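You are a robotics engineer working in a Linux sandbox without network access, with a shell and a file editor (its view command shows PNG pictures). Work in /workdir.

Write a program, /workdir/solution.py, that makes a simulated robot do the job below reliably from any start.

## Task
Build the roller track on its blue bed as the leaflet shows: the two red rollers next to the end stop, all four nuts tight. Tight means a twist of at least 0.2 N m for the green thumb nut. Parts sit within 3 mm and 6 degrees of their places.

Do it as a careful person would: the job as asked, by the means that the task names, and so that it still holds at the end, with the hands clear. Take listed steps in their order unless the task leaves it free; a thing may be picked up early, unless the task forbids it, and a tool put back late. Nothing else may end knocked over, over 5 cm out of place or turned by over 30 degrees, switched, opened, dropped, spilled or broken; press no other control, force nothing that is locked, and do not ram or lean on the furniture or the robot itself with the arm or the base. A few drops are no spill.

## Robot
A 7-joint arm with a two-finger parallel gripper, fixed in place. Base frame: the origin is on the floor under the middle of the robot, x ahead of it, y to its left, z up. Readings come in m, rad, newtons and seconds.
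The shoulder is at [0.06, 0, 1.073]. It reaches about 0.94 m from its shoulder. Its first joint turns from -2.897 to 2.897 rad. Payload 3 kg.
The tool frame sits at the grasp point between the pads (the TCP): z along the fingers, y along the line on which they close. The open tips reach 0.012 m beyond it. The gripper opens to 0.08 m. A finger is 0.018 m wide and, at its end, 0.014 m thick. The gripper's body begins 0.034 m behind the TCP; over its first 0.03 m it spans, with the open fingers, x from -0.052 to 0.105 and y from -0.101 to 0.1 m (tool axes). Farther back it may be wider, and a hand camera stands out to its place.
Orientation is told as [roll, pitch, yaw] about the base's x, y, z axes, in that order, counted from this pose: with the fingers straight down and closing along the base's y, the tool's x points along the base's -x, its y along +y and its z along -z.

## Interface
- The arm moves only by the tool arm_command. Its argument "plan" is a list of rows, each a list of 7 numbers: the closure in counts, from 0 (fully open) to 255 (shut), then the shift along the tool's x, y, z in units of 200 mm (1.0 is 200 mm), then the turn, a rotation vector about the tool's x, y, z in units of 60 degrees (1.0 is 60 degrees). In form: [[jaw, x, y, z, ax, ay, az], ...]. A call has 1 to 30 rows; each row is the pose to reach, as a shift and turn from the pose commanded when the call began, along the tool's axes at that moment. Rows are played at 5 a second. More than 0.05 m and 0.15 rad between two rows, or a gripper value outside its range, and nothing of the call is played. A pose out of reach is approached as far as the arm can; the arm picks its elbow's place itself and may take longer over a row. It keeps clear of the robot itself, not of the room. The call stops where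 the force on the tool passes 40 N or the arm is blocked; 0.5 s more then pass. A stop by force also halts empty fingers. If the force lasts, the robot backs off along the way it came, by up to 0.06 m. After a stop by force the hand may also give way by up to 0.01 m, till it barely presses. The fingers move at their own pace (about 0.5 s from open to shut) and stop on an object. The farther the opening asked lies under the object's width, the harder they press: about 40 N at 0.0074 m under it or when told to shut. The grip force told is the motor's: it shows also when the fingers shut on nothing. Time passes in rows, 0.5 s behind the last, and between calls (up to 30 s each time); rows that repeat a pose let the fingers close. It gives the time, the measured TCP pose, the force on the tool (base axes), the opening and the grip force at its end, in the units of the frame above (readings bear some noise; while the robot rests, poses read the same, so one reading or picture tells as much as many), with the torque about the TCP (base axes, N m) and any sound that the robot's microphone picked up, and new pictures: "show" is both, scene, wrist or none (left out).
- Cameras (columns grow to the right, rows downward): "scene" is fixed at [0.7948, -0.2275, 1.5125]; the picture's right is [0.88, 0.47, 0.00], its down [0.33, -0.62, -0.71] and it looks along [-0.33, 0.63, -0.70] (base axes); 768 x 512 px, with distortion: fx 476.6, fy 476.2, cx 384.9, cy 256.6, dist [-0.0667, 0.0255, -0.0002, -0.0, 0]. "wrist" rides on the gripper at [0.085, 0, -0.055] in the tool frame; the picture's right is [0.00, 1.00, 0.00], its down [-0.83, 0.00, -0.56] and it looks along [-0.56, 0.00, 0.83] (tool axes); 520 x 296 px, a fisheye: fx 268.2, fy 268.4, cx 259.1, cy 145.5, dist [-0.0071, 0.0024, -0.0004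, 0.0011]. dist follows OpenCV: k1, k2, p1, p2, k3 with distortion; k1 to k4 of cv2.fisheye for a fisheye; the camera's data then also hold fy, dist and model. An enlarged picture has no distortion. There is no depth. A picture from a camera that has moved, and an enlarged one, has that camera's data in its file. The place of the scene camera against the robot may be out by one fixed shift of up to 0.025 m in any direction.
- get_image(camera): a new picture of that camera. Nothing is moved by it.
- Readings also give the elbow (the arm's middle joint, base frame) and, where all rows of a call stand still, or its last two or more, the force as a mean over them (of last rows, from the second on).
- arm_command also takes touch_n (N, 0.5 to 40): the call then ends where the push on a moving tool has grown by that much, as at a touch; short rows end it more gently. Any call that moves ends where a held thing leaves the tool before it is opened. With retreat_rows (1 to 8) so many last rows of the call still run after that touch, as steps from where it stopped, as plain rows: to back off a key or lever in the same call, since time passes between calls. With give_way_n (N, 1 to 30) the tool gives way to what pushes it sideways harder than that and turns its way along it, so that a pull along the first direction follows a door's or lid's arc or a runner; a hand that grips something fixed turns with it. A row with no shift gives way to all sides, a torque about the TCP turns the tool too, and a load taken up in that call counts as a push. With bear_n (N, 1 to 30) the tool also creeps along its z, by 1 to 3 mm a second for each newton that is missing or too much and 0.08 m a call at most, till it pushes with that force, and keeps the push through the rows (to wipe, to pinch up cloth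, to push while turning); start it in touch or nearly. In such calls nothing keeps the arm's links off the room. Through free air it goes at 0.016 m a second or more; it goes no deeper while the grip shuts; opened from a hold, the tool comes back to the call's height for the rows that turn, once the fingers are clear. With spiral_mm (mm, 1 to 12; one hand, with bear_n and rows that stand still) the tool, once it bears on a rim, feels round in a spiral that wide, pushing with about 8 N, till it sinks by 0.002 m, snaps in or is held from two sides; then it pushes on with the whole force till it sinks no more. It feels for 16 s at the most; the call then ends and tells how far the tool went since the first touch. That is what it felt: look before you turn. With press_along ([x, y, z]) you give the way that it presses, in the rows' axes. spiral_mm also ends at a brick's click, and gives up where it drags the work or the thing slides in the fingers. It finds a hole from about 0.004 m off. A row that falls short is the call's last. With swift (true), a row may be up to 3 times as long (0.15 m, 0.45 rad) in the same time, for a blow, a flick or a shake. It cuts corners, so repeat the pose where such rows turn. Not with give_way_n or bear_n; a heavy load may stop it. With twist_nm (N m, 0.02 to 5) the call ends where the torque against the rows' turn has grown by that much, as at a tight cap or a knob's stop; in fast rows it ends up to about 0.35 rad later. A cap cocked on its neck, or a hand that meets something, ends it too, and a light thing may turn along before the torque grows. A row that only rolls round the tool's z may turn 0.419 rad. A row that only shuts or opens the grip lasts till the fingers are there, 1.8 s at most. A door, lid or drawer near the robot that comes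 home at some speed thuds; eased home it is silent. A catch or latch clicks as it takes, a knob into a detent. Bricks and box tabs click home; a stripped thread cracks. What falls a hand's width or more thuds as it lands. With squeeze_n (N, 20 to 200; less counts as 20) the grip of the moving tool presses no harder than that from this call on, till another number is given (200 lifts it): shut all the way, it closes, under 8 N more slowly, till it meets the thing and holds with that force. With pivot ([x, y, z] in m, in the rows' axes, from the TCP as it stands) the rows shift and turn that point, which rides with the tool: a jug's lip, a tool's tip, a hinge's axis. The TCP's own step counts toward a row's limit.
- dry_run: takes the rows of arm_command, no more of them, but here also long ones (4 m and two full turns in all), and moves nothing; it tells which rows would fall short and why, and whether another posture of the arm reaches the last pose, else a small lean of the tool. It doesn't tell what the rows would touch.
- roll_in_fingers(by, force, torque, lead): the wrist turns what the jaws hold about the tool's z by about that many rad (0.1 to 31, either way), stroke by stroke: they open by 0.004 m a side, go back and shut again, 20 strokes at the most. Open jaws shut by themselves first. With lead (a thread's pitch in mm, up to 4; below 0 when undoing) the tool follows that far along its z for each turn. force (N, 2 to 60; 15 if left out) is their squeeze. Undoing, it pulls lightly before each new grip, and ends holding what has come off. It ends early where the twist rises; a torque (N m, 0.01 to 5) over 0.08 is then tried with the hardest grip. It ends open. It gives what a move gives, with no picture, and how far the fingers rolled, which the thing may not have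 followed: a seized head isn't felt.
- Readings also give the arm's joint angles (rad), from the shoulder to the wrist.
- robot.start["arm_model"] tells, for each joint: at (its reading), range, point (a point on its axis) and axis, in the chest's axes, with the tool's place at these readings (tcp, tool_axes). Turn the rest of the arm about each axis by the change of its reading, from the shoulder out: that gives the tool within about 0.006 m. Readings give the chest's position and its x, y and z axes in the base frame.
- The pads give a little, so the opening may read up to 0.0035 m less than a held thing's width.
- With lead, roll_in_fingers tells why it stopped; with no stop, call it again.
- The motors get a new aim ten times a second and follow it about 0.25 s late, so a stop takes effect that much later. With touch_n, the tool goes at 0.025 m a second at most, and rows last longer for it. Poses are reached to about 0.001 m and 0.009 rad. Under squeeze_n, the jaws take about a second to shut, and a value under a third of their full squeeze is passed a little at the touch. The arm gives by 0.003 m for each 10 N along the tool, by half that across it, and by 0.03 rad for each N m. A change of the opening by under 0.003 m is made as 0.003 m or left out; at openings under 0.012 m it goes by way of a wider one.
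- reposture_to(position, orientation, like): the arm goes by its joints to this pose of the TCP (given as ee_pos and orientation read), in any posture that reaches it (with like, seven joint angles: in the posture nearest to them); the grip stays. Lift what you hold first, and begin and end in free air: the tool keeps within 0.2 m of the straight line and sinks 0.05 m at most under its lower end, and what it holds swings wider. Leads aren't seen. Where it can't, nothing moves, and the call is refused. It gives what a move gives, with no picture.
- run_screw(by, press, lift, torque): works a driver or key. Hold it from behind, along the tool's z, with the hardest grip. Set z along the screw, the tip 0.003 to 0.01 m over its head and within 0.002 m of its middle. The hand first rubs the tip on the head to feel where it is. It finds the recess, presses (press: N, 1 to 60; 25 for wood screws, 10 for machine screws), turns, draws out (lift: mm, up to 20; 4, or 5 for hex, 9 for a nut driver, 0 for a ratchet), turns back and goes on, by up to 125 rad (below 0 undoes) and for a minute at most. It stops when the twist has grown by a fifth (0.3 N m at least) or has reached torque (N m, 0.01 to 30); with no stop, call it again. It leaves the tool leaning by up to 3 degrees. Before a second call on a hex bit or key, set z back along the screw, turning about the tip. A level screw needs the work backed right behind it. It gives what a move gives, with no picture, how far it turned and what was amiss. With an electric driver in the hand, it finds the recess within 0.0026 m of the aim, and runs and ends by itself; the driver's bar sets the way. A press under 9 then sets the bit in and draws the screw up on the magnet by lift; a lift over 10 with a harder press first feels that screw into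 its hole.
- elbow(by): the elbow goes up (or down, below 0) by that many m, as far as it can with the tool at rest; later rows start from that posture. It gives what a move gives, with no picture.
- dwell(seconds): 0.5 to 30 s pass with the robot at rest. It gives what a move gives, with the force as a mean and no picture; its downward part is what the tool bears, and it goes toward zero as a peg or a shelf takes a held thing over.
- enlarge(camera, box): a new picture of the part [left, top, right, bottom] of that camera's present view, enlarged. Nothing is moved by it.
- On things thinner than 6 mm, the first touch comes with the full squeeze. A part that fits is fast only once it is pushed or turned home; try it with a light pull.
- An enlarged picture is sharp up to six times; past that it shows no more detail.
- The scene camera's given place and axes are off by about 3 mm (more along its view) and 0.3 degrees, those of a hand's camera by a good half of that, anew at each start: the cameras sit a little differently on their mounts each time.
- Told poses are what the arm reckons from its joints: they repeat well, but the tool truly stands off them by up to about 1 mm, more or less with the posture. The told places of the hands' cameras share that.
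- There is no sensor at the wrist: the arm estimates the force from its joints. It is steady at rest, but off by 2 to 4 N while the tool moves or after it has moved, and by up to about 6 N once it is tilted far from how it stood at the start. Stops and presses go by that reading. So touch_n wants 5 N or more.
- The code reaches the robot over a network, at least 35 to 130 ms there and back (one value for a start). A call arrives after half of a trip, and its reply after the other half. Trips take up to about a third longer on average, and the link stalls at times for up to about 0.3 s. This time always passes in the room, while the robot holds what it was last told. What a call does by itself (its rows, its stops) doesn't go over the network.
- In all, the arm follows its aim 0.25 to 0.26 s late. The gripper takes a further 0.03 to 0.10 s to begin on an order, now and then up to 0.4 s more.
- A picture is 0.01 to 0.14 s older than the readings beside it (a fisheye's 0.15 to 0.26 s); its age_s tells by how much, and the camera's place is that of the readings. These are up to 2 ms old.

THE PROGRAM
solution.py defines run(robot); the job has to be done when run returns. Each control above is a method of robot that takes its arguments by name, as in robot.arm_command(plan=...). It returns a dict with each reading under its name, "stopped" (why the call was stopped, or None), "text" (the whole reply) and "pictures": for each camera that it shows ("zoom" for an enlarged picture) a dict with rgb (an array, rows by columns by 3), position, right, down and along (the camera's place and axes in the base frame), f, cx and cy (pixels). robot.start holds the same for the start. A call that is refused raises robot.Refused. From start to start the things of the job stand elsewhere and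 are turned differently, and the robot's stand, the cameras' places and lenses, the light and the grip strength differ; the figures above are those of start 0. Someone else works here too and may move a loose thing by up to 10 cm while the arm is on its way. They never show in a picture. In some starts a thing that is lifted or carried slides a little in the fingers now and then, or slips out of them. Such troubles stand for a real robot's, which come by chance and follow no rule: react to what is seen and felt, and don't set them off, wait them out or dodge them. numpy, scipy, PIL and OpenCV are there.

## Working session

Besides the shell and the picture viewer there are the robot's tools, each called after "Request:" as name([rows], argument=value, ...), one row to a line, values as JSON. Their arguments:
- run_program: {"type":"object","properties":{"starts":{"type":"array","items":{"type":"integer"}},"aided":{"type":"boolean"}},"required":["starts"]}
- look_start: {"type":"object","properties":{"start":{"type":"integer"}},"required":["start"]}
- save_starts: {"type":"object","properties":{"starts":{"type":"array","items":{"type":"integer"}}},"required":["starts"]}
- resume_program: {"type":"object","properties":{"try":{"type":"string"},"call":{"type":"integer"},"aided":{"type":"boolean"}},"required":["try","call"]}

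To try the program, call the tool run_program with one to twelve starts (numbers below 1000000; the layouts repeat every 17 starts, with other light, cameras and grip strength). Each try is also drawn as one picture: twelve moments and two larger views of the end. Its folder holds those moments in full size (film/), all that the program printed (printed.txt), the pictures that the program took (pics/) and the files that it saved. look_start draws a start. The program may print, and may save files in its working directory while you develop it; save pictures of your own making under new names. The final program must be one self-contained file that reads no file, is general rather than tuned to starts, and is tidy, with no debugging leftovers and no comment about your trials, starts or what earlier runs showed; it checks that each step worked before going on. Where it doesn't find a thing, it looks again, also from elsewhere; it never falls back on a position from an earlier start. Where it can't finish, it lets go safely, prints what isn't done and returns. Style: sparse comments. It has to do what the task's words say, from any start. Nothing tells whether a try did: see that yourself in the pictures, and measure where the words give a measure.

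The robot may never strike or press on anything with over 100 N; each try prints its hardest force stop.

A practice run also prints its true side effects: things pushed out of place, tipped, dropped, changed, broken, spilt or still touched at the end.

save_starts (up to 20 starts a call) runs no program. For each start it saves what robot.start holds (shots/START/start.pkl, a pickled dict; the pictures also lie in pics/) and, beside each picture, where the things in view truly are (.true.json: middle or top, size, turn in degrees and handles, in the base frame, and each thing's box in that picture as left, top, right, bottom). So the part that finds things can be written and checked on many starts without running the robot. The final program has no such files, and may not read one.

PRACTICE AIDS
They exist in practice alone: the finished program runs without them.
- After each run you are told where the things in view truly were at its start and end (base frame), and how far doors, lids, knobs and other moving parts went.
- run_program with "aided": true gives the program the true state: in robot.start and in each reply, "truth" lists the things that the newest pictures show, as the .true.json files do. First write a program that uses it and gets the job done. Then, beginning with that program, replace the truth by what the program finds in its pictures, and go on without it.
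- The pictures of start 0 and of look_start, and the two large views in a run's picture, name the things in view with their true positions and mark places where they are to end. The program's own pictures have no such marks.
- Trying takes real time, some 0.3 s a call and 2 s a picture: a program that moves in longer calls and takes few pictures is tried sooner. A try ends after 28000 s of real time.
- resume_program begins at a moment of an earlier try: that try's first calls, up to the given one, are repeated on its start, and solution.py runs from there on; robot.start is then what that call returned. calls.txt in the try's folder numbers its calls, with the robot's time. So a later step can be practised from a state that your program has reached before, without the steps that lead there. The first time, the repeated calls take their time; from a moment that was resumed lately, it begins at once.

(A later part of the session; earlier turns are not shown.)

```bash
cd /workdir && cat src/50_fit* src/55_chart* src/60_eye* src/65_room*
```

```text
# ---------------------------------------------------------------- fitting shapes to pictures

def edge_normals(view, part, edges):
    points = part.world(edges[:, :3])
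    pixels = view.project(points)
    along = unit(view.project(points + 1e-4 * edges[:, 3:] @ part.axes.T) - pixels)
    return points, pixels, along[:, ::-1] * [1, -1]


def match_edges(view, part, edges, reach):
    """For each model edge point the picture's edge across it: pixel, normal and contrast."""
    points, pixels, normals = edge_normals(view, part, edges)
    reach = max(2.5, reach / np.median(view.pixel_size(points)))
    offsets = np.linspace(-reach - 3, reach + 3, 41)
    step = offsets[1] - offsets[0]
    across = pixels[:, None] + offsets[:, None] * normals[:, None]
    image = view.rgb.astype(np.float32)
    profiles = np.mean([sample(image, across + side * normals[:, None, ::-1] * [1, -1]) for side in (-2, -1, 0, 1, 2)], axis=0)
    slope = np.linalg.norm(gaussian_filter1d(profiles, max(1.0 / step, 0.8), axis=1, order=1), axis=2)
    slope *= 3 / max(step, 0.3) ** 0.5 / step ** 0.5 / (profiles.mean(axis=(1, 2))[:, None] + 12)
    peaks = (slope[:, 1:-1] >= slope[:, :-2]) & (slope[:, 1:-1] >= slope[:, 2:])
    best = 1 + (np.sqrt(slope[:, 1:-1]) * peaks * np.exp(-(offsets[1:-1] / reach) ** 2)).argmax(axis=1)
    before, peak, after = (slope[np.arange(len(best)), best + k] for k in (-1, 0, 1))
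    offset = offsets[best] + step * np.clip(0.5 * (before - after) / np.minimum(before - 2 * peak + after, -1e-9), -1, 1)
    return pixels + offset[:, None] * normals, normals, peak


def edge_evidence(view, part, edges, twists, blur):
    """How well the picture's edges follow the outline after each of the twists."""
    points, _, normals = edge_normals(view, part, edges)
    blur = max(0.8, blur / np.median(view.pixel_size(points)))
    image = cv2.GaussianBlur(view.rgb.astype(np.float32), (0, 0), blur)
    down, right = np.gradient(image, axis=(0, 1)) * (2.5 * blur / (image.mean(axis=2, keepdims=True) + 12))
    tensor = np.dstack([(right * right).sum(axis=2), (right * down).sum(axis=2), (down * down).sum(axis=2)])
    places = points + twists[:, None, :3] + np.cross(twists[:, None, 3:], points - part.pos)
    found = sample(tensor.astype(np.float32), view.project(places))
    across = (found * np.c_[normals[:, 0] ** 2, 2 * normals.prod(axis=1), normals[:, 1] ** 2]).sum(axis=2)
    along = found[..., 0] + found[..., 2] - across
    strength = np.maximum(np.sqrt(np.maximum(across, 0)) - np.sqrt(np.maximum(along, 0)), 0)
    return (strength / (strength + 0.25)).sum(axis=1)


def freedoms(shift, spin=(0, 0, 0), axes=np.eye(3)):
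    """The twists, one to a row, by which a pose may be off: mm along and degrees about the axes."""
    twists = np.zeros((6, 6))
    twists[:3, :3], twists[3:, 3:] = (axes * shift).T * MM, (axes * np.radians(spin)).T
    return twists[np.any(twists, axis=1)]


def rough_fits(start, sights, free, finest, count):
    """The likeliest amounts of the freedoms, from grids that get finer and finer."""
    arms = np.vstack([edges[:, :3] for _, edges in sights]) @ start.axes.T
    sweeps = np.linalg.norm(free[:, None, :3] + np.cross(free[:, None, 3:], arms), axis=2).max(axis=1)
    found, ranges = [np.zeros(len(free))], 2.0 * sweeps * (sweeps >= np.sort(sweeps)[-3:][0])
    while ranges.max() > 1.5 * finest:
        step = max(finest, ranges.max() / 6)
        steps = [np.arange(-int(span / step), int(span / step) + 1) * step / max(sweep, 1e-9) for span, sweep in zip(ranges, sweeps)]
        grid, peaks = np.array(list(itertools.product(*steps))), []
        for amounts in found:
            scores = sum(edge_evidence(view, start.moved(amounts @ free), edges, grid @ free, 0.6 * step) for view, edges in sights)
            scores *= 1 - 0.015 * ((grid + amounts) ** 2).sum(axis=1)
            for _ in range(count // len(found)):
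                best = grid[scores.argmax()]
                peaks.append(amounts + best)
                scores[(np.abs(grid - best) * sweeps).max(axis=1) < 1.5 * step] = 0
        found, ranges = peaks, np.minimum(ranges, 1.4 * step)
    return found


def refine(start, amounts, views, free, others, finest):
    for reach in (2.0, 1.2, 0.8, 0.6):
        part, rows, misses, scales, contrasts = start.moved(amounts @ free), [], [], [], []
        for view in views:
            edges = part.outline(view, others)
            if len(edges):
                pixels, normals, contrast = match_edges(view, part, edges, reach * finest)
                points = part.world(edges[:, :3])
                here, size = view.project(points), view.pixel_size(points)
                nudged = view.project(points + 0.01 * (free[:, None, :3] + np.cross(free[:, None, 3:], points - part.pos)))
                rows.append((((nudged - here) * normals).sum(axis=2) * size).T / 0.01)
                misses.append(((pixels - here) * normals).sum(axis=1) * size)
                scales.append(np.maximum(0.2 * MM, 0.7 * size))
                contrasts.append(contrast)
        if not rows:
            return part, 0.0
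        rows, misses, scales, contrasts = map(np.concatenate, (rows, misses, scales, contrasts))
        change = np.zeros(len(free))
        for width in (2.0 * reach, 1.5 * reach, max(reach, 1.0)):
            weights = np.clip(contrasts / 0.3 - 0.15, 0, 1) / (1 + ((misses - rows @ change) / scales / width) ** 2)
            weights *= 0.04 / scales ** 2
            change = np.linalg.solve(rows.T * weights @ rows + np.eye(len(free)), rows.T * weights @ misses - amounts)
        amounts = amounts + change
    matched = (np.abs(misses - rows @ change) < 2 * scales) & (contrasts > 0.1)
    return start.moved(amounts @ free), matched.sum() / max(len(matched), 60)


def best_of(fits):
    return max(fits, key=lambda found: found[1], default=(None, 0.0))


def fit(part, views, free, others=()):
    """The part moved onto the views' edges, and the share of its outline that they bear out."""
    sights = [(view, edges) for view in views if len(edges := part.outline(view, others, 200)) > 10]
    if not sights:
        return part, 0.0
    finest = max(0.8 * MM, 1.2 * min(view.pixel_size(part.world(edges[:, :3])).mean() for view, edges in sights))
    guesses = rough_fits(part, sights, free, finest, 4 if part.kind.colour == "grey" else 1)
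    return best_of(refine(part, amounts, [view for view, _ in sights], free, others, finest) for amounts in guesses)


# ---------------------------------------------------------------- finding things by their colour

WOOD = np.array([4.7, 0.17, -0.37])
HUES = {"wood": (0.0, 0.0), "grey": (-0.17, 0.30), "red": (0.8, 0.23), "yellow": (0.02, -0.85),
        "blue": (-0.48, 0.65), "green": (-0.6, 0.0)}


def wood_tone(views):
    tones = np.vstack([view.tones(1.0)[::4, ::4].reshape(-1, 3) for view in views])
    tone = WOOD
    for width in (0.2, 0.14, 0.1):
        alike = np.linalg.norm(tones[:, 1:] - tone[1:], axis=1) < width
        tone = np.median(tones[alike], axis=0) if alike.any() else tone
    return tone


def colour_masks(view, wood):
    tones = view.tones(0.7) - wood
    nearest = np.argmin([np.linalg.norm(tones[..., 1:] - hue, axis=2) for hue in HUES.values()], axis=0)
    masks = {colour: nearest == index for index, colour in enumerate(HUES)}
    masks["black"] = (masks["grey"] & (tones[..., 0] < -0.6)) | (masks["wood"] & (tones[..., 0] < -1.4))
    masks["grey"] &= tones[..., 0] > -1.3
    masks["paper"] = ~masks["wood"]
    return masks


def covered(view, parts):
    """The pixels that these parts take up, with a little to spare."""
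    mask = np.zeros(view.rgb.shape[:2], np.uint8)
    for part in parts:
        points = part.world(part.kind.skin)
        points = points[view.frames(points, 0)]
        if len(points):
            dots = np.zeros_like(mask)
            dots[tuple(np.round(view.project(points)[:, ::-1]).astype(int).T)] = 1
            size = 1 + 2 * math.ceil(1.5 * MM / view.pixel_size(points).min())
            mask |= cv2.dilate(dots, np.ones((size, size)))
    return mask > 0


class Chart:
    """The views' colours laid onto level planes over the bench."""

    def __init__(self, views, centre, span, cell=2 * MM):
        self.views, self.cell = views, cell
        self.wood = wood_tone(views)
        self.masks = [colour_masks(view, self.wood) for view in views]
        self.unknown = [~covered(view, view.blinds) for view in views]
        steps = np.arange(-span, span, cell)
        self.places = centre + np.dstack([*np.meshgrid(steps, steps), np.zeros((len(steps),) * 2)])
        self.bare = self.layer("wood", 0.0)
        self.on_bench = cv2.blur(self.bare, (round(0.07 / cell),) * 2) > 0.2

    def cells(self, points):
        return (points - self.places[0, 0])[..., :2] / self.cell

    def clearance(self, points):
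        """For each place how far the bench round it is bare and free of these points."""
        free = np.uint8(cv2.blur(self.bare, (3, 3)) > 0.6)
        free[tuple(np.clip(np.round(self.cells(points)), 0, len(free) - 1).astype(int).T[::-1])] = 0
        return cv2.distanceTransform(free, cv2.DIST_L2, 5) * self.cell

    def explain(self, parts):
        for view, unknown in zip(self.views, self.unknown):
            unknown &= ~covered(view, parts)

    def nearest_views(self, point):
        return sorted((view for view in self.views if view.frames(point)), key=lambda view: view.pixel_size(point))[:4]

    def layer(self, colour, height):
        """For each place the share of the views that show the colour there."""
        points = self.places + height * Z
        total = np.zeros((*points.shape[:2], 2))
        for view, masks, unknown in zip(self.views, self.masks, self.unknown):
            image = np.float32(np.dstack([masks[colour] & unknown, unknown]))
            shown = cv2.remap(image, np.float32(view.project(points)), None, cv2.INTER_LINEAR)
            total += shown * (MM / view.pixel_size(points))[..., None] ** 3
        return np.float32(total[..., 0] / (total[..., 1] + 1e-3))

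    def stencil(self, skin):
        """Rewards the colour on a thing's footprint and punishes it in a band around."""
        half = math.ceil((np.abs(skin[:, :2]).max() + 12 * MM) / self.cell)

        def distance(points):
            outside = np.ones((2 * half + 1,) * 2, np.uint8)
            outside[tuple(np.round(points[:, 1::-1] / self.cell + half).astype(int).T)] = 0
            return cv2.distanceTransform(cv2.medianBlur(outside, 3), cv2.DIST_L2, 3) * self.cell

        low = distance(skin[skin[:, 2] < 0.04])
        inside, band = low == 0, (distance(skin) > 3.5 * MM) & (low < 10.5 * MM)
        return np.float32(inside / inside.sum() - band / band.sum())

    def candidates(self, kind, height, axes, count, within=True):
        """The best matches of the kind's footprint, each with its score."""
        skin = kind.skin @ axes.T
        layer = self.layer(kind.colour, height + (0.015 if kind in (BED, LEAFLET) else 0.7 * skin[:, 2].max()))
        size = np.abs(skin[:, :2]).max(axis=0)
        period, step = (2 * math.pi, 0.06) if kind in (BED, LEAFLET) else (math.pi, min(0.4, 5 * MM / size.max()))
        best, best_yaw = np.zeros_like(layer), np.zeros(layer.shape)
        for yaw in [0.0] if kind in RINGS and axes[2, 2] > 0.9 else np.arange(0, period, step):
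            score = cv2.filter2D(layer, -1, self.stencil(skin @ turn(yaw * Z).T), borderType=cv2.BORDER_CONSTANT)
            best_yaw[score > best] = yaw
            best = np.maximum(best, score)
        best *= self.on_bench & within
        found = []
        while len(found) < count and best.max() > 0.2:
            peak = np.unravel_index(best.argmax(), best.shape)
            spin = turn(best_yaw[peak] * Z)
            found.append((Part(kind, self.places[peak] + height * Z, spin @ axes), float(best[peak])))
            best[(np.abs((self.places - self.places[peak]) @ spin)[..., :2] < size * [1.6, 1] + 9 * MM).all(axis=2)] = 0
        return found


# ---------------------------------------------------------------- the hand camera

class Eye:
    """The camera's pose is reckoned from the tool's, so that the two agree."""

    def __init__(self, arm):
        self.arm, self.mount = arm, np.zeros(6)
        self.lens = View(arm.ask("get_image", camera="wrist")["pictures"]["wrist"])
        self.place = (self.lens.eye - arm.pos) @ arm.axes, arm.axes.T @ self.lens.axes

    def posed(self, view, pos, axes):
        view.told = pos + axes @ self.place[0], axes @ self.place[1]
        view.blinds = [hand_at(pos, axes, self.arm.opening)]
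        view.remount(self.mount)
        return view

    def forecast(self, pos, axes):
        return self.posed(copy.copy(self.lens), pos, axes)

    def picture(self, spot=None):
        """The whole view or, for a spot (a point and a radius), that part enlarged."""
        arm = self.arm
        if spot is None:
            picture = arm.ask("get_image", camera="wrist")["pictures"]["wrist"]
        else:
            view, (point, radius) = self.forecast(arm.pos, arm.axes), spot
            half = int(np.clip(radius / view.pixel_size(point), 43, view.size.min() // 2))
            x, y = (int(middle) for middle in np.clip(view.project(point), half, view.size - half))
            picture = arm.ask("enlarge", camera="wrist", box=[x - half, y - half, x + half, y + half])["pictures"]["zoom"]
        return self.posed(View(picture), arm.pos, arm.axes)

    def calibrate(self, sightings, guess):
        """Finds the camera's mount from sightings (view and pixel) of one point; returns the point and the misses."""
        def misses(values):
            for view, _ in sightings:
                view.remount(values[:6] * MM)
            point = guess + values[6:] * MM
            return np.array([(view.project(point) - pixel) * view.pixel_size(point) for view, pixel in sightings]) / MM

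        def costs(values):
            return np.r_[misses(values).ravel() / 0.15, values[:3] / 4, values[3:6] / 4]

        values = least_squares(costs, np.zeros(9), loss="soft_l1", f_scale=2.0).x
        return values[:6] * MM, guess + values[6:] * MM, np.linalg.norm(misses(values), axis=1) * MM


# ---------------------------------------------------------------- room for the hand

PALM_CORNERS = MM * np.array([(x, side * y, z) for side in (-1, 1) for x, y, z in (
    (21, 94, -34), (-21, 94, -34), (24, 102, -42), (-24, 102, -42), (-52, 35, -44), (110, 14, -49), (110, 14, -83))])


def hand_gap(points, pos, axes, opening):
    """The least distance from the points to the fingers, palm, clamp, camera or wrist."""
    x, y, z = ((points - pos) @ axes / MM).T
    side = np.abs(y) - opening / 2 / MM
    pieces = [
        (np.abs(x) - 9.5, -side, side - np.interp(z, (-23, -5), (26.5, 14.5)), z - 12, -34 - z),
        (np.abs(x) - np.interp(z, (-64, -34), (32, 21)), np.abs(y) - np.interp(z, (-42, -34), (102, 94)), z + 34, -112 - z),
        (np.abs(x + 41) - 11, np.abs(y) - 35, np.abs(z + 63.5) - 19.5),
        (np.abs(x - 70) - 40, np.abs(y) - 14, np.abs(z + 66) - 17),
        (np.hypot(x, y) - np.interp(z, (-170, -160), (60, 90)), z + 112, -300 - z)]
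    return min(functools.reduce(np.maximum, piece).min(initial=100) for piece in pieces) * MM


def part_gap(points, part):
    return (np.abs(part.local(points)) - part.kind.extent).max(axis=1).min(initial=0.1)


def lowest_tip(pos, axes, opening):
    return pos[2] + axes[2, 2] * 12 * MM - abs(axes[2, 0]) * 9 * MM - abs(axes[2, 1]) * (opening / 2 + 14.5 * MM)


def lowest_palm(pos, axes):
    return pos[2] + (PALM_CORNERS @ axes[2]).min()


def underside(part):
    return part.pos[2] + (part.kind.cloud @ part.axes[2]).min()


def tightness(gap):
    return 4 * max(0.0, 1 - gap / (12 * MM)) ** 2


class Room:
    """The surfaces of some things near a place, and the bench under them."""

    def __init__(self, parts, height, near=None, radius=0.3):
        points = np.vstack([np.empty((0, 3)), *(part.world(part.kind.cloud) for part in parts)])
        self.points = points if near is None else points[np.linalg.norm((points - near)[:, :2], axis=1) < radius]
        self.height = height

    def floor_under(self, part):
        local = np.abs(part.local(self.points))
        under = (local[:, :2] < 12 * MM).all(axis=1) & (self.points[:, 2] < underside(part) + MM)
        return self.points[under, 2].max(initial=self.height)

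    def rested(self, part):
        """The level part, raised and tilted along its length as it would come to lie on these surfaces."""
        points, (along, across, _) = part.world(part.kind.cloud), part.frame()[0].T
        reach = np.abs(points - part.pos).max(axis=0) + (0.003, 0.003, 0.08)
        near = self.points[(np.abs(self.points - part.pos) < reach).all(axis=1)]
        pairs = cKDTree(points[:, :2]).sparse_distance_matrix(cKDTree(near[:, :2]), 2 * MM, output_type="ndarray")
        needs = self.height - points[:, 2]
        np.maximum.at(needs, pairs["i"], near[pairs["j"], 2] - points[pairs["i"], 2])
        slopes = np.array(both_ways(*np.arange(0.01, 0.5, 0.01)))
        lifts = (needs - slopes[:, None] * ((points - part.pos) @ along)).max(axis=1)
        return part.moved(np.r_[lifts.min() * Z, -math.atan(slopes[lifts.argmin()]) * across])

    def gap(self, pos, axes, opening, held=None):
        lowest = min(lowest_tip(pos, axes, opening), lowest_palm(pos, axes))
        part = held and held.placed(pos, axes)
        points = self.points[self.points[:, 2] > min(lowest, underside(part) if part else lowest) - 0.02]
        gaps = [hand_gap(points, pos, axes, opening), lowest_palm(pos, axes) - self.height - 3 * MM]
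        return min(gaps + [part_gap(points, part)] if part else gaps)
```

```bash
cd /workdir && cat src/70_grasps* src/75_bench*
```

```text
# ---------------------------------------------------------------- choosing how to hold things

LEAST_GAP = 1.0 * MM
MOST_LEAN = math.radians(48)
NUT_OPENING = 36 * MM


def facing_axes(part):
    """The upright tool along the part, with the wrist well inside its range."""
    middle = azimuth(part.pos) + sum(YAW_RANGE) / 2
    return tool_axes(middle + wrap(part.yaw - middle, math.pi))


def jaw_width(part, across=Y):
    return 2 * part.kind.half[np.abs(across @ part.axes).argmax()]


def holds(part, floor):
    """Poses of the tool that grip the part above the floor, each with its cost."""
    kind, (frame, half) = part.kind, part.frame()
    rolls = both_ways(8, 15, 20, 24, 27, 30) if kind in ROLLERS else [0.0]
    slides = both_ways(*{STEEL: (10, 20), RED: (10, 20), RAIL: (25, 50), KEEPER: (46,), STOP: (20, 40)}.get(kind, (4,)))
    backs = (0, 3, 6, 8) if kind in BARS else (0, 3) if kind in RINGS else (0,)
    yaws = np.arange(24) * math.pi / 12 if part.round else np.arange(4) * math.pi / 2
    for yaw, roll, pitch in itertools.product(yaws, rolls, both_ways(10, 20, 30, 45)):
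        axes = frame @ tool_axes(yaw, math.radians(roll), math.radians(pitch))
        width, along = jaw_width(part, axes[:, 1]), frame @ heading(yaw)
        if lean_of(axes) > MOST_LEAN or width > 0.065:
            continue
        for slide, back in itertools.product(slides, backs):
            if abs(slide) * MM < jaw_width(part, along) / 2 - 2 * MM and not (slide and part.round):
                middle = part.pos + slide * MM * along + max(0.0, half[2] - 10 * MM) * (kind is STOP) * frame[:, 2]
                pos = middle + (kind.depth - (12 + back) * MM) * axes[:, 2]
                sunk = max(0.0, floor + 1.5 * MM - lowest_tip(pos, axes, width + kind.slack))
                cost = (roll / 25) ** 2 + (pitch / 18) ** 2 + abs(pitch) / 10 * (kind in BARS) + back / (2 if kind is KEEPER else 0.75)
                cost += abs(slide) / (8 if kind is KEEPER else 20) + sunk / (10 * MM)
                yield cost, pos + sunk / axes[2, 2] * axes[:, 2], axes


def squared(held):
    """The held part, in the tool's frame, as the pads line it up."""
    across = held.axes[:, np.abs(held.axes[1]).argmax()]
    hinge = np.cross(across * np.sign(across[1]), Y)
    return Part(held.kind, held.pos * [1, 0, 1], turn(unit(hinge) * math.asin(np.linalg.norm(hinge))) @ held.axes)


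def tool_pose(held, target, spin=0.0):
    """Where the tool must be for the held part to lie at the target, spun about the upright."""
    axes = turn(spin * Z) @ target.axes @ held.axes.T
    return target.pos - axes @ held.pos, axes


def release_rise(held, target, pos, axes):
    """A keeper is let go above its seat, as the finger tips would meet the rollers."""
    return max(0.0, target.pos[2] - lowest_tip(pos, axes, jaw_width(held))) if held.kind is KEEPER else 0.0


def best_placing(held, target, room, near_yaw):
    """The cost and the spin about the upright at which the held part is best set at the target."""
    best = math.inf, None
    any_way = held.kind in RINGS or (held.kind is STOP and underside(target) < room.height + 4 * MM)
    options = [(spin, *tool_pose(held, target, spin)) for spin in np.arange(0, 24, 1 if any_way else 12) * math.pi / 12]
    for cost, spin, pos, axes in sorted((0.1 * abs(wrist_yaw(pos, axes) - near_yaw), spin, pos, axes) for spin, pos, axes in options):
        pos = pos + release_rise(held, target, pos, axes) * Z
        if (cost < best[0] and lean_of(axes) <= MOST_LEAN and lowest_tip(pos, axes, jaw_width(held)) > room.height
                and reachable(pos, axes, 4 * MM) and reachable(pos + 0.07 * Z, axes, 2 * MM)):
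            gap = room.gap(pos, axes, jaw_width(held) + 2 * MM)
            cost += tightness(gap) + 0.5 * tightness(spare_reach(pos, axes) / 2)
            if gap > 0 and cost < best[0]:
                best = cost, spin
    return best


def best_hold(part, room, near_yaw, use=lambda pos, axes: 0.0):
    """The pose in which the part is best taken, or None; use adds what a hold costs later on."""
    best, own = (math.inf, None), part.world(part.kind.cloud)
    options = [(cost + 0.1 * abs(wrist_yaw(pos, axes) - near_yaw), pos, axes)
               for cost, pos, axes in holds(part, room.floor_under(part)) if reachable(pos, axes, 5 * MM)]
    for cost, pos, axes in sorted(options, key=lambda option: option[0]):
        if cost >= best[0]:
            break
        gap = math.inf
        for offset in (0 * Z, -0.02 * axes[:, 2], -0.05 * axes[:, 2], 0.015 * Z, 0.04 * Z):
            if gap > LEAST_GAP and cost + tightness(gap) < best[0]:
                gap = min(gap, room.gap(pos + offset, axes, jaw_width(part, axes[:, 1]) + part.kind.slack))
        cost += tightness(gap) + 0.5 * tightness(spare_reach(pos, axes) / 2)
        if gap > LEAST_GAP and cost < best[0] and hand_gap(own, pos, axes, 0.2) > 3 * MM:
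            best = min(best, (cost + use(pos, axes), (pos, axes)), key=lambda option: option[0])
    return best[1]


def best_stroke(target, room):
    """Where a nut on its stud is turned from, and how far; the tool leans where it must."""
    best, yaws = (0.0, None, None), np.linspace(YAW_RANGE[0] + 0.1, YAW_RANGE[1] - 0.1, 51)
    for pitch in np.radians(both_ways(12, 22, 32)):
        pos = target.pos + (underside(target) + 3 * MM - lowest_tip(target.pos, tool_axes(0, 0, pitch), 0)) * Z
        turns = [tool_axes(azimuth(pos) + yaw, 0, pitch) for yaw in yaws]
        clear = [reachable(pos, axes, 5 * MM) and room.gap(pos, axes, NUT_OPENING) > 2.5 * MM for axes in turns]
        for free, run in itertools.groupby(range(len(yaws)), key=clear.__getitem__):
            run = list(run)
            if free and yaws[run[-1]] - yaws[run[0]] > best[0] + 0.25:
                best = yaws[run[-1]] - yaws[run[0]], pos, turns[run[-1]]
        if best[0] > 1.4:
            break
    return best


def tipping_pose(held, bed, room, rollers):
    """Where a bar that is held on edge rests aslant on the bed's walls or on the rollers, to fall flat when let go."""
    best = 0.0, None
    yaws, top = ((0.0, math.pi), ROLLER_TOP + 1) if rollers else ((-math.pi / 2, math.pi / 2), WALL_TOP)
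    for across, yaw, roll in itertools.product(both_ways(12, 24, 36), yaws, (-0.84, 0.84)):
        axes = bed.axes @ tool_axes(yaw, roll)
        part = held.placed(np.zeros(3), axes)
        pos = bed.at(0, across, top) - part.pos + (part.pos[2] - underside(part)) * Z
        if reachable(pos, axes) and reachable(pos + 0.1 * Z, axes):
            opening = jaw_width(held) + (8 if rollers else 14) * MM
            gap = min(room.gap(pos, axes, opening), room.gap(pos + 0.01 * Z, axes, opening, held))
            best = max(best, (gap, (pos, axes, opening)), key=lambda option: option[0])
    return best[1]


def righted(place):
    """The fallen part at this place after a quarter turn toward upright, or so nearly one that it settles so."""
    frame, half = place.frame()
    for share, sign in itertools.product((0.0, 0.25, 0.5), (1, -1)):
        part = place.moved(np.r_[0, 0, 0, sign * (math.pi / 2 - share * math.atan2(half[2], half[0])) * frame[:, 1]])
        yield Part(part.kind, part.pos + (underside(place) - underside(part)) * Z, part.axes)


# ---------------------------------------------------------------- what is where

def first_step(kind):
    return next(index for index, seat in enumerate(SEATS) if seat.kind is kind)


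def postures(kind):
    """The ways in which a thing can lie, as turns from the usual one."""
    hinges = [] if kind in ROLLERS else [X] if kind in BARS else [Y] if kind in RINGS else [X, Y]
    return [np.eye(3), *(turn(math.pi / 2 * hinge) for hinge in hinges)]


def posture_of(part):
    return max(postures(part.kind), key=lambda posture: abs(posture[2] @ part.axes[2]))


def floors(kind):
    """How far above the bench things of this kind are kept, the usual height first."""
    return [RACK_AXIS - kind.half[2], 0.0] if kind in ROLLERS else [STICK_HEIGHT, 0.0] if kind in BARS else [0.0]


def lying(kind, axes, point, floor):
    return Part(kind, np.array([*point[:2], floor + np.abs(axes[2]) @ kind.half]), axes)


def leeway(part, aloft):
    kind = part.kind
    if kind in ROLLERS:
        shift, spin = [6, 5, 0.6], [0, 0, 2]
    elif kind in BARS:
        shift, spin = [8, 6, 2], [0, 1.2, 1.5]
    else:
        shift, spin = [7, 7, 0.6], [0, 0, 0 if part.round else 14 if kind in RINGS else 6]
    if aloft:
        shift[2], spin[:2] = 3, np.minimum(np.degrees(3 * MM / part.frame()[1][1::-1]), 10)
    return freedoms(shift, spin, part.level)


def rivals(part, room):
    """Ever less likely ways in which a thing with this footprint may lie, and whether they are off the known floors."""
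    kind = part.kind
    turns = [turn(spin * Z) @ part.level @ posture for rank, posture in enumerate(postures(kind))
             for spin in (np.arange(4) * math.pi / 4 if rank and kind in RINGS else [0.0])]
    plain = [lying(kind, axes, part.pos, room.height + floor) for axes in turns for floor in floors(kind)]
    usual = len(plain) if kind in BARS else len(floors(kind))
    yield plain[:usual], False
    yield plain[usual:], False
    yield [part, *(room.rested(lying(kind, axes, part.pos, room.height)) for axes in turns)], True
    level = lying(kind, part.level @ posture_of(part), part.pos, room.height)
    length = level.frame()[1][0]
    yield [level.moved(np.r_[lift * Z, math.atan2(rise, length) * part.level[:, 1]]) for lift in np.arange(0.01, 0.06, 0.01)
           for rise in both_ways(0.01, 0.02, 0.03) if abs(rise) < min(lift + 5 * MM, 0.6 * length)], True


def identify(part, views, room, others, thorough):
    """The rival that the views bear out best, with its support."""
    fits = []
    for stage, (guesses, aloft) in enumerate(itertools.islice(rivals(part, room), None if thorough else 1)):
        if stage < 3 or best_of(fits)[1] < part.kind.sure - 0.1:
            for guess in guesses:
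                found, support = fit(guess, views, leeway(guess, aloft), others)
                fits.append((found, support - 0.05 * bool(fits)))
    return best_of(fits)


class Bench:
    """The bed with what is built on it, the fixtures and the loose parts."""

    def __init__(self):
        self.height = NOMINAL_BENCH
        self.bed, self.leaflet, self.chart = None, None, None
        self.stands, self.loose, self.built = [], [], []
        self.doubts, self.failed_holds = [], []

    def on_bed(self, seats):
        return [seat.placed(self.bed.pos, self.bed.axes) for seat in seats]

    def things(self, *without):
        things = [self.bed, self.leaflet, *self.stands, *self.loose, *self.on_bed(self.built)]
        return [thing for thing in things if thing and thing not in without]

    def solid_things(self, *without):
        return self.things(*self.stands, *without)

    def room(self, near, *without):
        return Room(self.things(*without), self.height, near)

    def open_seats(self):
        """The leaflet's remaining steps. The far bar goes first, as the near one would be in the hand's way."""
        def order(seat):
            return first_step(seat.kind), -flat(self.bed.world(seat.pos) - SHOULDER) * (seat.kind in BARS)
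        return sorted((seat for seat in SEATS if seat not in self.built), key=order)

    def find_bed(self, chart):
        guesses = [self.bed] if self.bed else []
        for guess, _ in chart.candidates(BED, 0.0, np.eye(3), 2):
            guesses += [guess, Part(BED, guess.at(16, 0, 0), guess.axes @ turn(math.pi * Z))]
        bed, support = best_of(fit(guess, chart.views, freedoms((12, 8, 2), (0, 0, 3), guess.axes),
                                   [seat.placed(guess.pos, guess.axes) for seat in self.built]) for guess in guesses)
        if support > 0.55:
            self.bed = bed
        return support > 0.55

    def find_leaflet(self, chart):
        offsets = chart.places - self.bed.pos
        behind = (np.linalg.norm(offsets, axis=2) < 0.4) & (offsets @ heading(azimuth(self.bed.pos)) > 0.05)
        for guess, score in chart.candidates(LEAFLET, 0.0, turn(math.radians(60) * X), 1, behind):
            if score > 0.45:
                self.leaflet, _ = fit(guess, chart.views, freedoms((50, 12, 0), (0, 0, 3), guess.level), [self.bed])

    def in_sight(self, places):
        """Which places on the bench do not lie behind the leaflet."""
        local = self.leaflet.local(places) if self.leaflet else np.zeros_like(places)
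        return (np.abs(local[..., 0]) > LEAFLET.half[0]) | (local[..., 1] < 0.01)

    def lacking(self, kind):
        return sum(seat.kind is kind for seat in self.open_seats()) - sum(part.kind is kind for part in self.loose)

    def find_loose(self, chart, kind, thorough):
        """Adds the likeliest things of this kind, up to as many as are still to be fitted."""
        ways = itertools.product(postures(kind), (0.0, 0.02, 0.04)) if thorough else [(np.eye(3), floors(kind)[0])]
        guesses, found = [], []
        for posture, floor in ways:
            level = floor + np.abs(posture[2]) @ kind.half
            guesses += chart.candidates(kind, level, posture, self.lacking(kind) + 3, self.in_sight(chart.places))
        for guess, score in sorted(guesses, key=lambda entry: -entry[1]):
            if len(found) < self.lacking(kind) + 3 and all(flat(guess.pos - other.pos) > 0.01 for _, other in found):
                part, support = identify(guess, chart.nearest_views(guess.pos), self.room(guess.pos), self.solid_things(), thorough)
                doubt = sum(other.kind is kind and flat(other.pos - part.pos) < 0.01 for other in self.doubts)
                found.append((score + support - 0.2 * doubt, part))
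        for merit, part in sorted(found, key=lambda entry: -entry[0]):
            alike = [other for other in self.loose if other.kind is kind]
            if merit > 0.9 and self.lacking(kind) and all(flat(other.pos - part.pos) > 0.012 for other in alike):
                self.loose.append(part)
                chart.explain([part])

    def take_stock(self, chart, kinds=(RED, RAIL, NUT, STOP, KEEPER, STEEL, SPACER)):
        self.chart, self.loose = chart, []
        if not self.leaflet:
            chart.explain([self.bed])
            self.find_leaflet(chart)
        chart.explain(self.solid_things())
        for thorough in (False, True):
            for kind in filter(self.lacking, kinds):
                self.find_loose(chart, kind, thorough)
            for part in self.loose:
                self.note_stand(part)

    def lies_plainly(self, part):
        """Whether the part lies as such parts are kept."""
        lift = part.pos[2] - part.kind.half[2] - self.height
        return part.axes[2, 2] > 0.9995 and any(abs(lift - floor) < 3 * MM for floor in floors(part.kind))

    def stand_of(self, part):
        """The piece of the rack, or of the sticks, that a part at this height must be lying on."""
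        lift = underside(part) - self.height
        if part.kind in ROLLERS and abs(lift + part.kind.half[2] - RACK_AXIS) < 3 * MM:
            return Part(CRADLE, part.pos, part.level)
        if part.kind in BARS and abs(lift - STICK_HEIGHT) < 3 * MM:
            return Part(STICKS, part.pos - part.frame()[1][2] * Z, part.level)
        return None

    def note_stand(self, part):
        if stand := self.stand_of(part):
            self.stands = [other for other in self.stands if flat(other.pos - stand.pos) > 0.02] + [stand]

    def note_astray(self, part):
        others = [other for other in self.loose if other.kind is not part.kind or flat(other.pos - part.pos) > 0.03]
        self.loose = others + [part]

    def supply(self, kind):
        """The loose parts of a kind: first those that lie on other things or beside their stand, then the nearest."""
        def order(part):
            return bool(self.stand_of(part)), underside(part) < self.height + 4 * MM, flat(part.pos - SHOULDER)
        return sorted((part for part in self.loose if part.kind is kind), key=order)

    def hold_for(self, part, target, near_yaw, *without):
        """The best way to take the part so that it can then be set at the target."""
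        there = self.room(target.pos, part, *without)

        def later_cost(pos, axes):
            failures = sum(np.linalg.norm(pos - other) < 8 * MM and abs(axes[:, 1] @ turned[:, 1]) > 0.9
                           and axes[:, 2] @ turned[:, 2] > 0.99 for other, turned in self.failed_holds)
            return failures + best_placing(squared(part.seen_from(pos, axes)), target, there, wrist_yaw(pos, axes))[0]

        return best_hold(part, self.room(part.pos, part, *without), near_yaw, later_cost)

    def stays_free(self, part):
        """Whether the part can be taken from where it lies once the track has grown up to its step."""
        track = [self.bed, *self.on_bed(SEATS[:first_step(part.kind)])]
        fixed = track + self.stands + ([self.leaflet] if self.leaflet else [])
        clear = part_gap(Room(track, self.height).points, part) > 0
        return clear and best_hold(part, Room(fixed, self.height, part.pos), 1.0) is not None

    def places_aside(self, part):
        """Where the part could lie for a while: in the rack, or on bare bench away from other things."""
        kind, chart, posture = part.kind, self.chart, posture_of(part)
        if kind in ROLLERS:
            cradles = [stand for stand in self.stands if stand.kind is CRADLE
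                       and all(flat(other.pos - stand.pos) > 0.04 for other in self.loose)]
            yield from (Part(kind, cradle.pos, cradle.axes) for cradle in sorted(cradles, key=lambda c: flat(c.pos - SHOULDER)))
        clearance = chart.clearance(Room(self.things(part), self.height).points)
        spots = chart.places[::5, ::5].reshape(-1, 3)
        spots = spots[np.abs(np.linalg.norm((spots - SHOULDER)[:, :2], axis=1) - 0.55) < 0.19]
        length, width, _ = np.abs(posture) @ kind.extent
        yaws = np.arange(0, math.pi, 0.1)
        if kind not in ROLLERS + BARS:
            yaws, width = [part.yaw], length
        along = np.linspace(-1, 1, 15)[:, None, None] * (length - width)
        spare = np.array([sample(clearance, chart.cells(spots + along * heading(yaw))).min(axis=0) for yaw in yaws]) - width
        merit = np.where(spare > 12 * MM, np.minimum(spare, 0.06) - 0.05 * np.linalg.norm(spots - part.pos, axis=1), -math.inf)
        for _ in range(8):
            turned, spot = np.unravel_index(merit.argmax(), merit.shape)
            if np.isfinite(merit[turned, spot]):
                yield lying(kind, turn(yaws[turned] * Z) @ posture, spots[spot], self.height)
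            merit[:, np.linalg.norm(spots - spots[spot], axis=1) < 0.05] = -math.inf

    def way_out(self, part):
        """A pose of the shut fingers on the part, and the shift by which they can drag it to where it can be taken."""
        room, top = self.room(part.pos, part), 2 * part.pos[2] - underside(part)
        walls = room.points[room.points[:, 2] > underside(part) + 2 * MM]
        for distance, spin, flip in itertools.product((0.02, 0.04), (2, 6, 0, 4, 1, 3, 5, 7), (0.0, math.pi)):
            way, axes = heading(part.yaw + spin * math.pi / 4), tool_axes(part.yaw + spin * math.pi / 4 + flip)
            pos = np.array([*part.pos[:2], top + 12 * MM]) + 3 * MM * way
            shifts = np.linspace(0.25, 1, 4)[:, None] * distance * way
            moved = [Part(part.kind, part.pos + shift, part.axes) for shift in shifts]
            if (all(reachable(pos + shift, axes) and room.gap(pos + shift, axes, 0.0) > 0 for shift in shifts)
                    and all(part_gap(walls, step) > 0 for step in moved) and best_hold(moved[-1], room, 1.0)):
                return pos, axes, shifts[-1]
        return None
```

```bash
cd /workdir && cat src/80_hand*
```

```text
# ---------------------------------------------------------------- moving, looking, taking and setting down

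CARRY_HEIGHT, CARRY_STEP = 0.1, 0.025
SURVEY = [(0.37, 42), (0.37, 12), (0.37, -18), (0.37, -48), (0.65, -55), (0.65, -30), (0.65, -5), (0.65, 20), (0.65, 45)]
SURVEY_SHIFTS = [(0, 0.0), (0, -0.02), (-12, 0.04), (12, -0.05), (-5, 0.08)]
DETOURS = [(0.0, 0.0), (0.0, 0.06), (0.06, 0.06), (0.06, 0.14), (0.15, 0.14)]
STANCES = [(yaw, back, 0, 0, 0) for yaw in (-1.6, 0.0, 1.6, 3.1) for back in (0.1, 0.2)] + [
    (1.6, 0.13, 0.35, 0, 0), (1.6, 0.13, -0.35, 0, 0), (0, 0.13, 0, 0.35, 0), (0, 0.13, 0, -0.35, 0),
    (0, 0.12, 0, 0, 0.08), (0, 0.12, 0, 0, -0.08)]


def spots_on(part):
    """Where to look closely at a part: points with the radius round them."""
    frame = part.frame()[0]
    length, width, height = np.abs(frame.T @ part.axes) @ part.kind.extent
    if part.kind in RINGS:
        return [(part.pos, width + 0.018)]
    return [(part.pos + frame @ (side * (length - 0.015), 0, max(height - 0.014, 0)), width + 0.024) for side in (-1, 1)]


def fits_jaws(width, opening):
    return -4 * MM < opening - width < 1.5 * MM


def swings(stops, step=ROW_STEP):
    return [pose for start, end in zip(stops, stops[1:]) for pose in swing(start, end, step)]


class Worker:
    def __init__(self, robot):
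        self.arm = Arm(robot)
        self.eye = Eye(self.arm)
        self.bench = Bench()
        self.held, self.source = None, None
        self.surveys = 0

    @property
    def yaw(self):
        return wrist_yaw(*self.arm.aim)

    def lacking_height(self, pos, axes):
        lows = [lowest_tip(pos, axes, self.arm.opening), lowest_palm(pos, axes)]
        if self.held:
            lows.append(underside(self.held.placed(pos, axes)))
        return max(0.0, self.bench.height + CARRY_HEIGHT - min(lows))

    def tall_room(self):
        return Room([self.bench.leaflet] if self.bench.leaflet else [], self.bench.height)

    def rise(self):
        lack = self.lacking_height(*self.arm.aim)
        if lack > 2 * MM and self.arm.feel(self.arm.aim[0] + lack * Z, force=15.0):
            raise Trouble("the hand was stopped on its way up")

    def over_rollers(self, pos):
        """Whether a small part that is held here could fall between the rollers."""
        return bool(self.held and self.held.kind in RINGS) and (np.abs(self.bench.bed.local(pos)[:2]) < (0.134, 0.085)).all()

    def routes(self, start, end):
        """The stops of the ways to the end, the best first. Small parts are carried round the bed."""
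        if not any(self.over_rollers(pos) for pos, _ in swing(start, end, 0.01)):
            return [[start, end]]
        height = min(start[0][2], end[0][2])
        corners = [np.array([*self.bench.bed.at(x, y, 0)[:2], height]) for x in (-175, 175) for y in (-110, 110)]
        vias = [(corner, turn((azimuth(corner) - azimuth(end[0])) * Z) @ end[1]) for corner in corners]
        ways = [[start, *stops, end] for count in range(3) for stops in itertools.permutations(vias, count)]
        return sorted(ways, key=lambda stops: sum(1 + 20 * self.over_rollers(pos) for pos, _ in swings(stops, 0.015)))

    def go(self, pos, axes):
        """To the pose, or to the height over it at which nothing on the bench is in the way."""
        self.rise()
        start, end = self.arm.aim, (pos + self.lacking_height(pos, axes) * Z, axes)
        room, load, step = self.tall_room(), (self.arm.opening, self.held), CARRY_STEP if self.held else ROW_STEP
        least = min(15 * MM, *(room.gap(*pose, *load) - 2 * MM for pose in (start, end)))
        for stops, (up, inward) in itertools.product(self.routes(start, end), DETOURS):
            up += max(self.lacking_height(*pose) for pose in swings(stops))
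            stops = [(at + up * Z - inward * heading(azimuth(at)), turned) for at, turned in stops]
            poses = straight(start, stops[0], step) + swings(stops, step) + straight(stops[-1], end, step)
            if all(spare_reach(*pose) > 0 and room.gap(*pose, *load) > least for pose in poses):
                self.arm.free(poses)
                return self.check_grip()
        raise Trouble("there is no clear way for the hand")

    def check_grip(self):
        if self.held and not fits_jaws(jaw_width(self.held), self.arm.opening):
            raise Trouble(f"the {self.held.kind.name} is not held squarely")

    def vantage(self, spots, axes, others, slanted):
        """A pose, if possible with these axes, from which the camera sees all the spots."""
        centres = np.array([point for point, _ in spots])
        points = np.vstack([point + min(radius * 0.6, 0.02) * np.array([X, -X, Y, -Y]) for point, radius in spots])
        room, middle = self.tall_room(), centres.mean(axis=0)
        inward = np.cross(heading(azimuth(middle)), Z)
        for hiding, spin, lean, back, side, ahead in itertools.product(
                (others, ()), both_ways(0.8, 1.6, 2.4), (0.0, 0.35), (0.1, 0.14, 0.18, 0.23), both_ways(0.04, 0.08, 0.13),
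                (0.04, 0.0, 0.08, -0.04) if slanted else (-0.04, 0.0, 0.04, 0.08)):
            turned = turn(lean * inward) @ turn(spin * Z) @ axes
            pos = middle + turned @ (ahead, side, -back)
            pos = pos + self.lacking_height(pos, turned) * Z
            view = self.eye.forecast(pos, turned)
            load = [self.held.placed(pos, turned)] if self.held else []
            if (reachable(pos, turned, 3 * MM) and not self.over_rollers(pos) and view.frames(points, 8).all()
                    and not hidden(view, points, load, 2 * MM).any()
                    and not hidden(view, centres + 12 * MM * unit(view.eye - centres), hiding, -MM).any()
                    and room.gap(pos, turned, self.arm.opening, self.held) > 15 * MM):
                return pos, turned
        raise Trouble("there is no place to look from")

    def observe(self, spots, axes, others=(), wide=False, slanted=False):
        if not self.held and self.arm.opening < 0.07:
            self.rise()
            self.arm.set_opening(0.08)
        self.go(*self.vantage(spots, axes, others, slanted))
        return [self.eye.picture(spot) for spot in spots + [None] * wide]

    def observe_across(self, spots, others=()):
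        """Views from a quarter turn farther round."""
        quarter = math.copysign(math.pi / 2, sum(YAW_RANGE) / 2 - self.yaw)
        return self.observe(spots, tool_axes(split_axes(self.arm.axes)[1] + quarter), others, wide=True, slanted=True)

    def survey_views(self, bearing):
        """Pictures of the bench round this bearing, each time from other places."""
        self.rise()
        self.arm.set_opening(0.08)
        views, (swerve, outward) = [], SURVEY_SHIFTS[self.surveys % len(SURVEY_SHIFTS)]
        self.surveys += 1
        for radius, angle in SURVEY:
            toward = bearing + math.radians(angle + swerve)
            pos = SHOULDER * [1, 1, 0] + (radius + outward) * heading(toward) + (self.bench.height + 0.3) * Z
            if self.tall_room().gap(pos, tool_axes(toward), 0.08) > 0.01:
                self.go(pos, tool_axes(toward))
                views.append(self.eye.picture())
        return views

    def chart(self, views, bearing):
        return Chart(views, SHOULDER * [1, 1, 0] + 0.5 * heading(bearing) + self.bench.height * Z, 0.62)

    def calibrate(self, ring):
        """Sights one ring from many sides, which gives the camera's mount and the bench's height."""
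        sightings, top = [], ring.at(0, 0, ring.kind.half[2] / MM)
        for yaw, back, roll, pitch, side in STANCES:
            axes = tool_axes(azimuth(top) + yaw, roll, pitch)
            pos = top + axes @ (0.0, side, -back)
            if reachable(pos, axes) and self.tall_room().gap(pos, axes, 0.08) > 0.02:
                self.go(pos, axes)
                view = self.eye.picture((ring.pos, 0.028))
                seen, support = fit(ring, [view], freedoms((7, 7, 0)), self.bench.solid_things(ring))
                if support > 0.65:
                    sightings.append((view, view.project(seen.pos + top - ring.pos)))
        if len(sightings) < 9:
            return False
        mount, point, misses = self.eye.calibrate(sightings, top)
        if np.median(misses) > 0.35 * MM:
            return False
        self.eye.mount, self.bench.height = mount, point[2] - 2 * ring.kind.half[2]
        return True

    def examine(self, part, axes):
        """Looks closely at a loose part, from two sides if it lies oddly, and corrects what is known of it."""
        bench, spots = self.bench, spots_on(part)
        room, others = bench.room(part.pos, part), bench.solid_things(part)
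        views = self.observe(spots, axes, others, wide=part.kind in BARS)
        found, support = identify(part, views, room, others, thorough=False)
        if support < part.kind.sure - 0.05 or not (bench.lies_plainly(part) and bench.lies_plainly(found)):
            with contextlib.suppress(Trouble):
                views += self.observe_across(spots, others)
            found, support = identify(part, views, room, others, thorough=True)
        if support < 0.5:
            bench.doubts.append(part)
            raise Trouble(f"the {part.kind.name} is not where it was seen")
        part.pos, part.axes = found.pos, found.axes
        bench.note_stand(part)

    def grip(self, part, pos, axes):
        """Takes the part with the tool at this pose and lifts it."""
        arm, kind, width = self.arm, part.kind, jaw_width(part, axes[:, 1])
        arm.set_opening(width + kind.slack)
        self.go(pos + self.lacking_height(pos, axes) / axes[2, 2] * axes[:, 2], axes)
        above = pos - (kind.depth + min(part.frame()[1][2], 14 * MM) + 6 * MM) * axes[:, 2]
        if not arm.feel(above):
            arm.trim(above, axes)
            arm.feel(pos)
        if (np.linalg.norm(arm.pos - pos) > 2.5 * MM or np.linalg.norm(rotvec(axes @ arm.axes.T)) > 0.05
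                or not fits_jaws(width, arm.set_opening(0.0, squeeze_n=200.0))):
            self.bench.failed_holds.append((pos, axes))
            arm.set_opening(width + kind.slack)
            raise Trouble(f"the fingers could not take the {kind.name}")
        self.held, self.source = squared(part.seen_from(arm.pos, arm.axes)), (arm.pos, arm.axes)
        self.bench.loose.remove(part)
        self.rise()
        self.inspect_grip()

    def drag(self, part):
        """Slides a part that is hemmed in to where the fingers get round it; returns whether there was a way."""
        arm, way = self.arm, self.bench.way_out(part)
        if way:
            pos, axes, shift = way
            arm.set_opening(0.0)
            self.go(pos, axes)
            arm.feel(pos - 3 * MM * Z)
            arm.play(straight(arm.aim, (arm.aim[0] + shift, axes), 0.004), bear_n=6.0)
            arm.aim, part.pos = (arm.pos, arm.axes), part.pos + shift
            self.rise()
        return way is not None

    def inspect_grip(self):
        """Sees how the held part sits in the fingers, as it may have slid down."""
        self.check_grip()
        arm, kind = self.arm, self.held.kind
        part, across = squared(self.held).placed(arm.pos, arm.axes), arm.axes[:, 1]
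        ahead = unit(np.cross(across, Z))
        free = freedoms((0 if kind in BARS else 0.5, 0.7, 4), (0, 1.5, 0.25), np.c_[ahead, across, np.cross(ahead, across)])
        part, support = fit(part, [self.eye.picture((part.pos, 0.025) if kind in RINGS else None)], free)
        if support < 0.45:
            raise Trouble(f"the {kind.name} has shifted in the fingers")
        self.held = part.seen_from(arm.pos, arm.axes)

    def shortfall(self, target):
        return self.held.placed(self.arm.pos, self.arm.axes).pos[2] - target.pos[2]

    def lower(self, target, spin, entry, allowed):
        """Brings the held part down on the target from entry above it; returns whether it is within allowed of it."""
        arm = self.arm
        pos, axes = tool_pose(self.held, target, spin)
        self.go(pos, axes)
        self.inspect_grip()
        pos, axes = tool_pose(self.held, target, spin)
        rise = release_rise(self.held, target, pos, axes)
        above, end = pos + (entry + 9 * MM) * Z, pos + (rise or -2.5 * MM) * Z
        if arm.feel(above, axes):
            return False
        arm.trim(above, axes)
        for searching in (True, True, False):
            arm.feel(np.array([*arm.aim[0][:2], end[2]]))
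            if self.shortfall(target) > rise + allowed:
                self.inspect_grip()
            if self.shortfall(target) <= rise + allowed:
                return True
            if not (searching and entry):
                return False
            arm.press_and_search()

    def let_go(self, spare=6 * MM):
        opening, self.held = jaw_width(self.held) + (4 * MM if self.held.kind in ROLLERS else spare), None
        self.arm.set_opening(opening)

    def set_down(self, pos, axes):
        """Lowers the held part until it touches, at about this pose of the tool, and lets go."""
        self.go(pos, axes)
        if not self.arm.feel(pos + 0.015 * Z, axes):
            self.arm.trim(pos + 0.015 * Z, axes)
            self.arm.feel(pos - 3 * MM * Z)
        if self.arm.pos[2] > pos[2] + 0.012:
            raise Trouble(f"the {self.held.kind.name} could not be set down")
        part = self.held.placed(self.arm.pos, self.arm.axes)
        self.bench.loose.append(part)
        self.let_go()
        self.rise()
        return part
```

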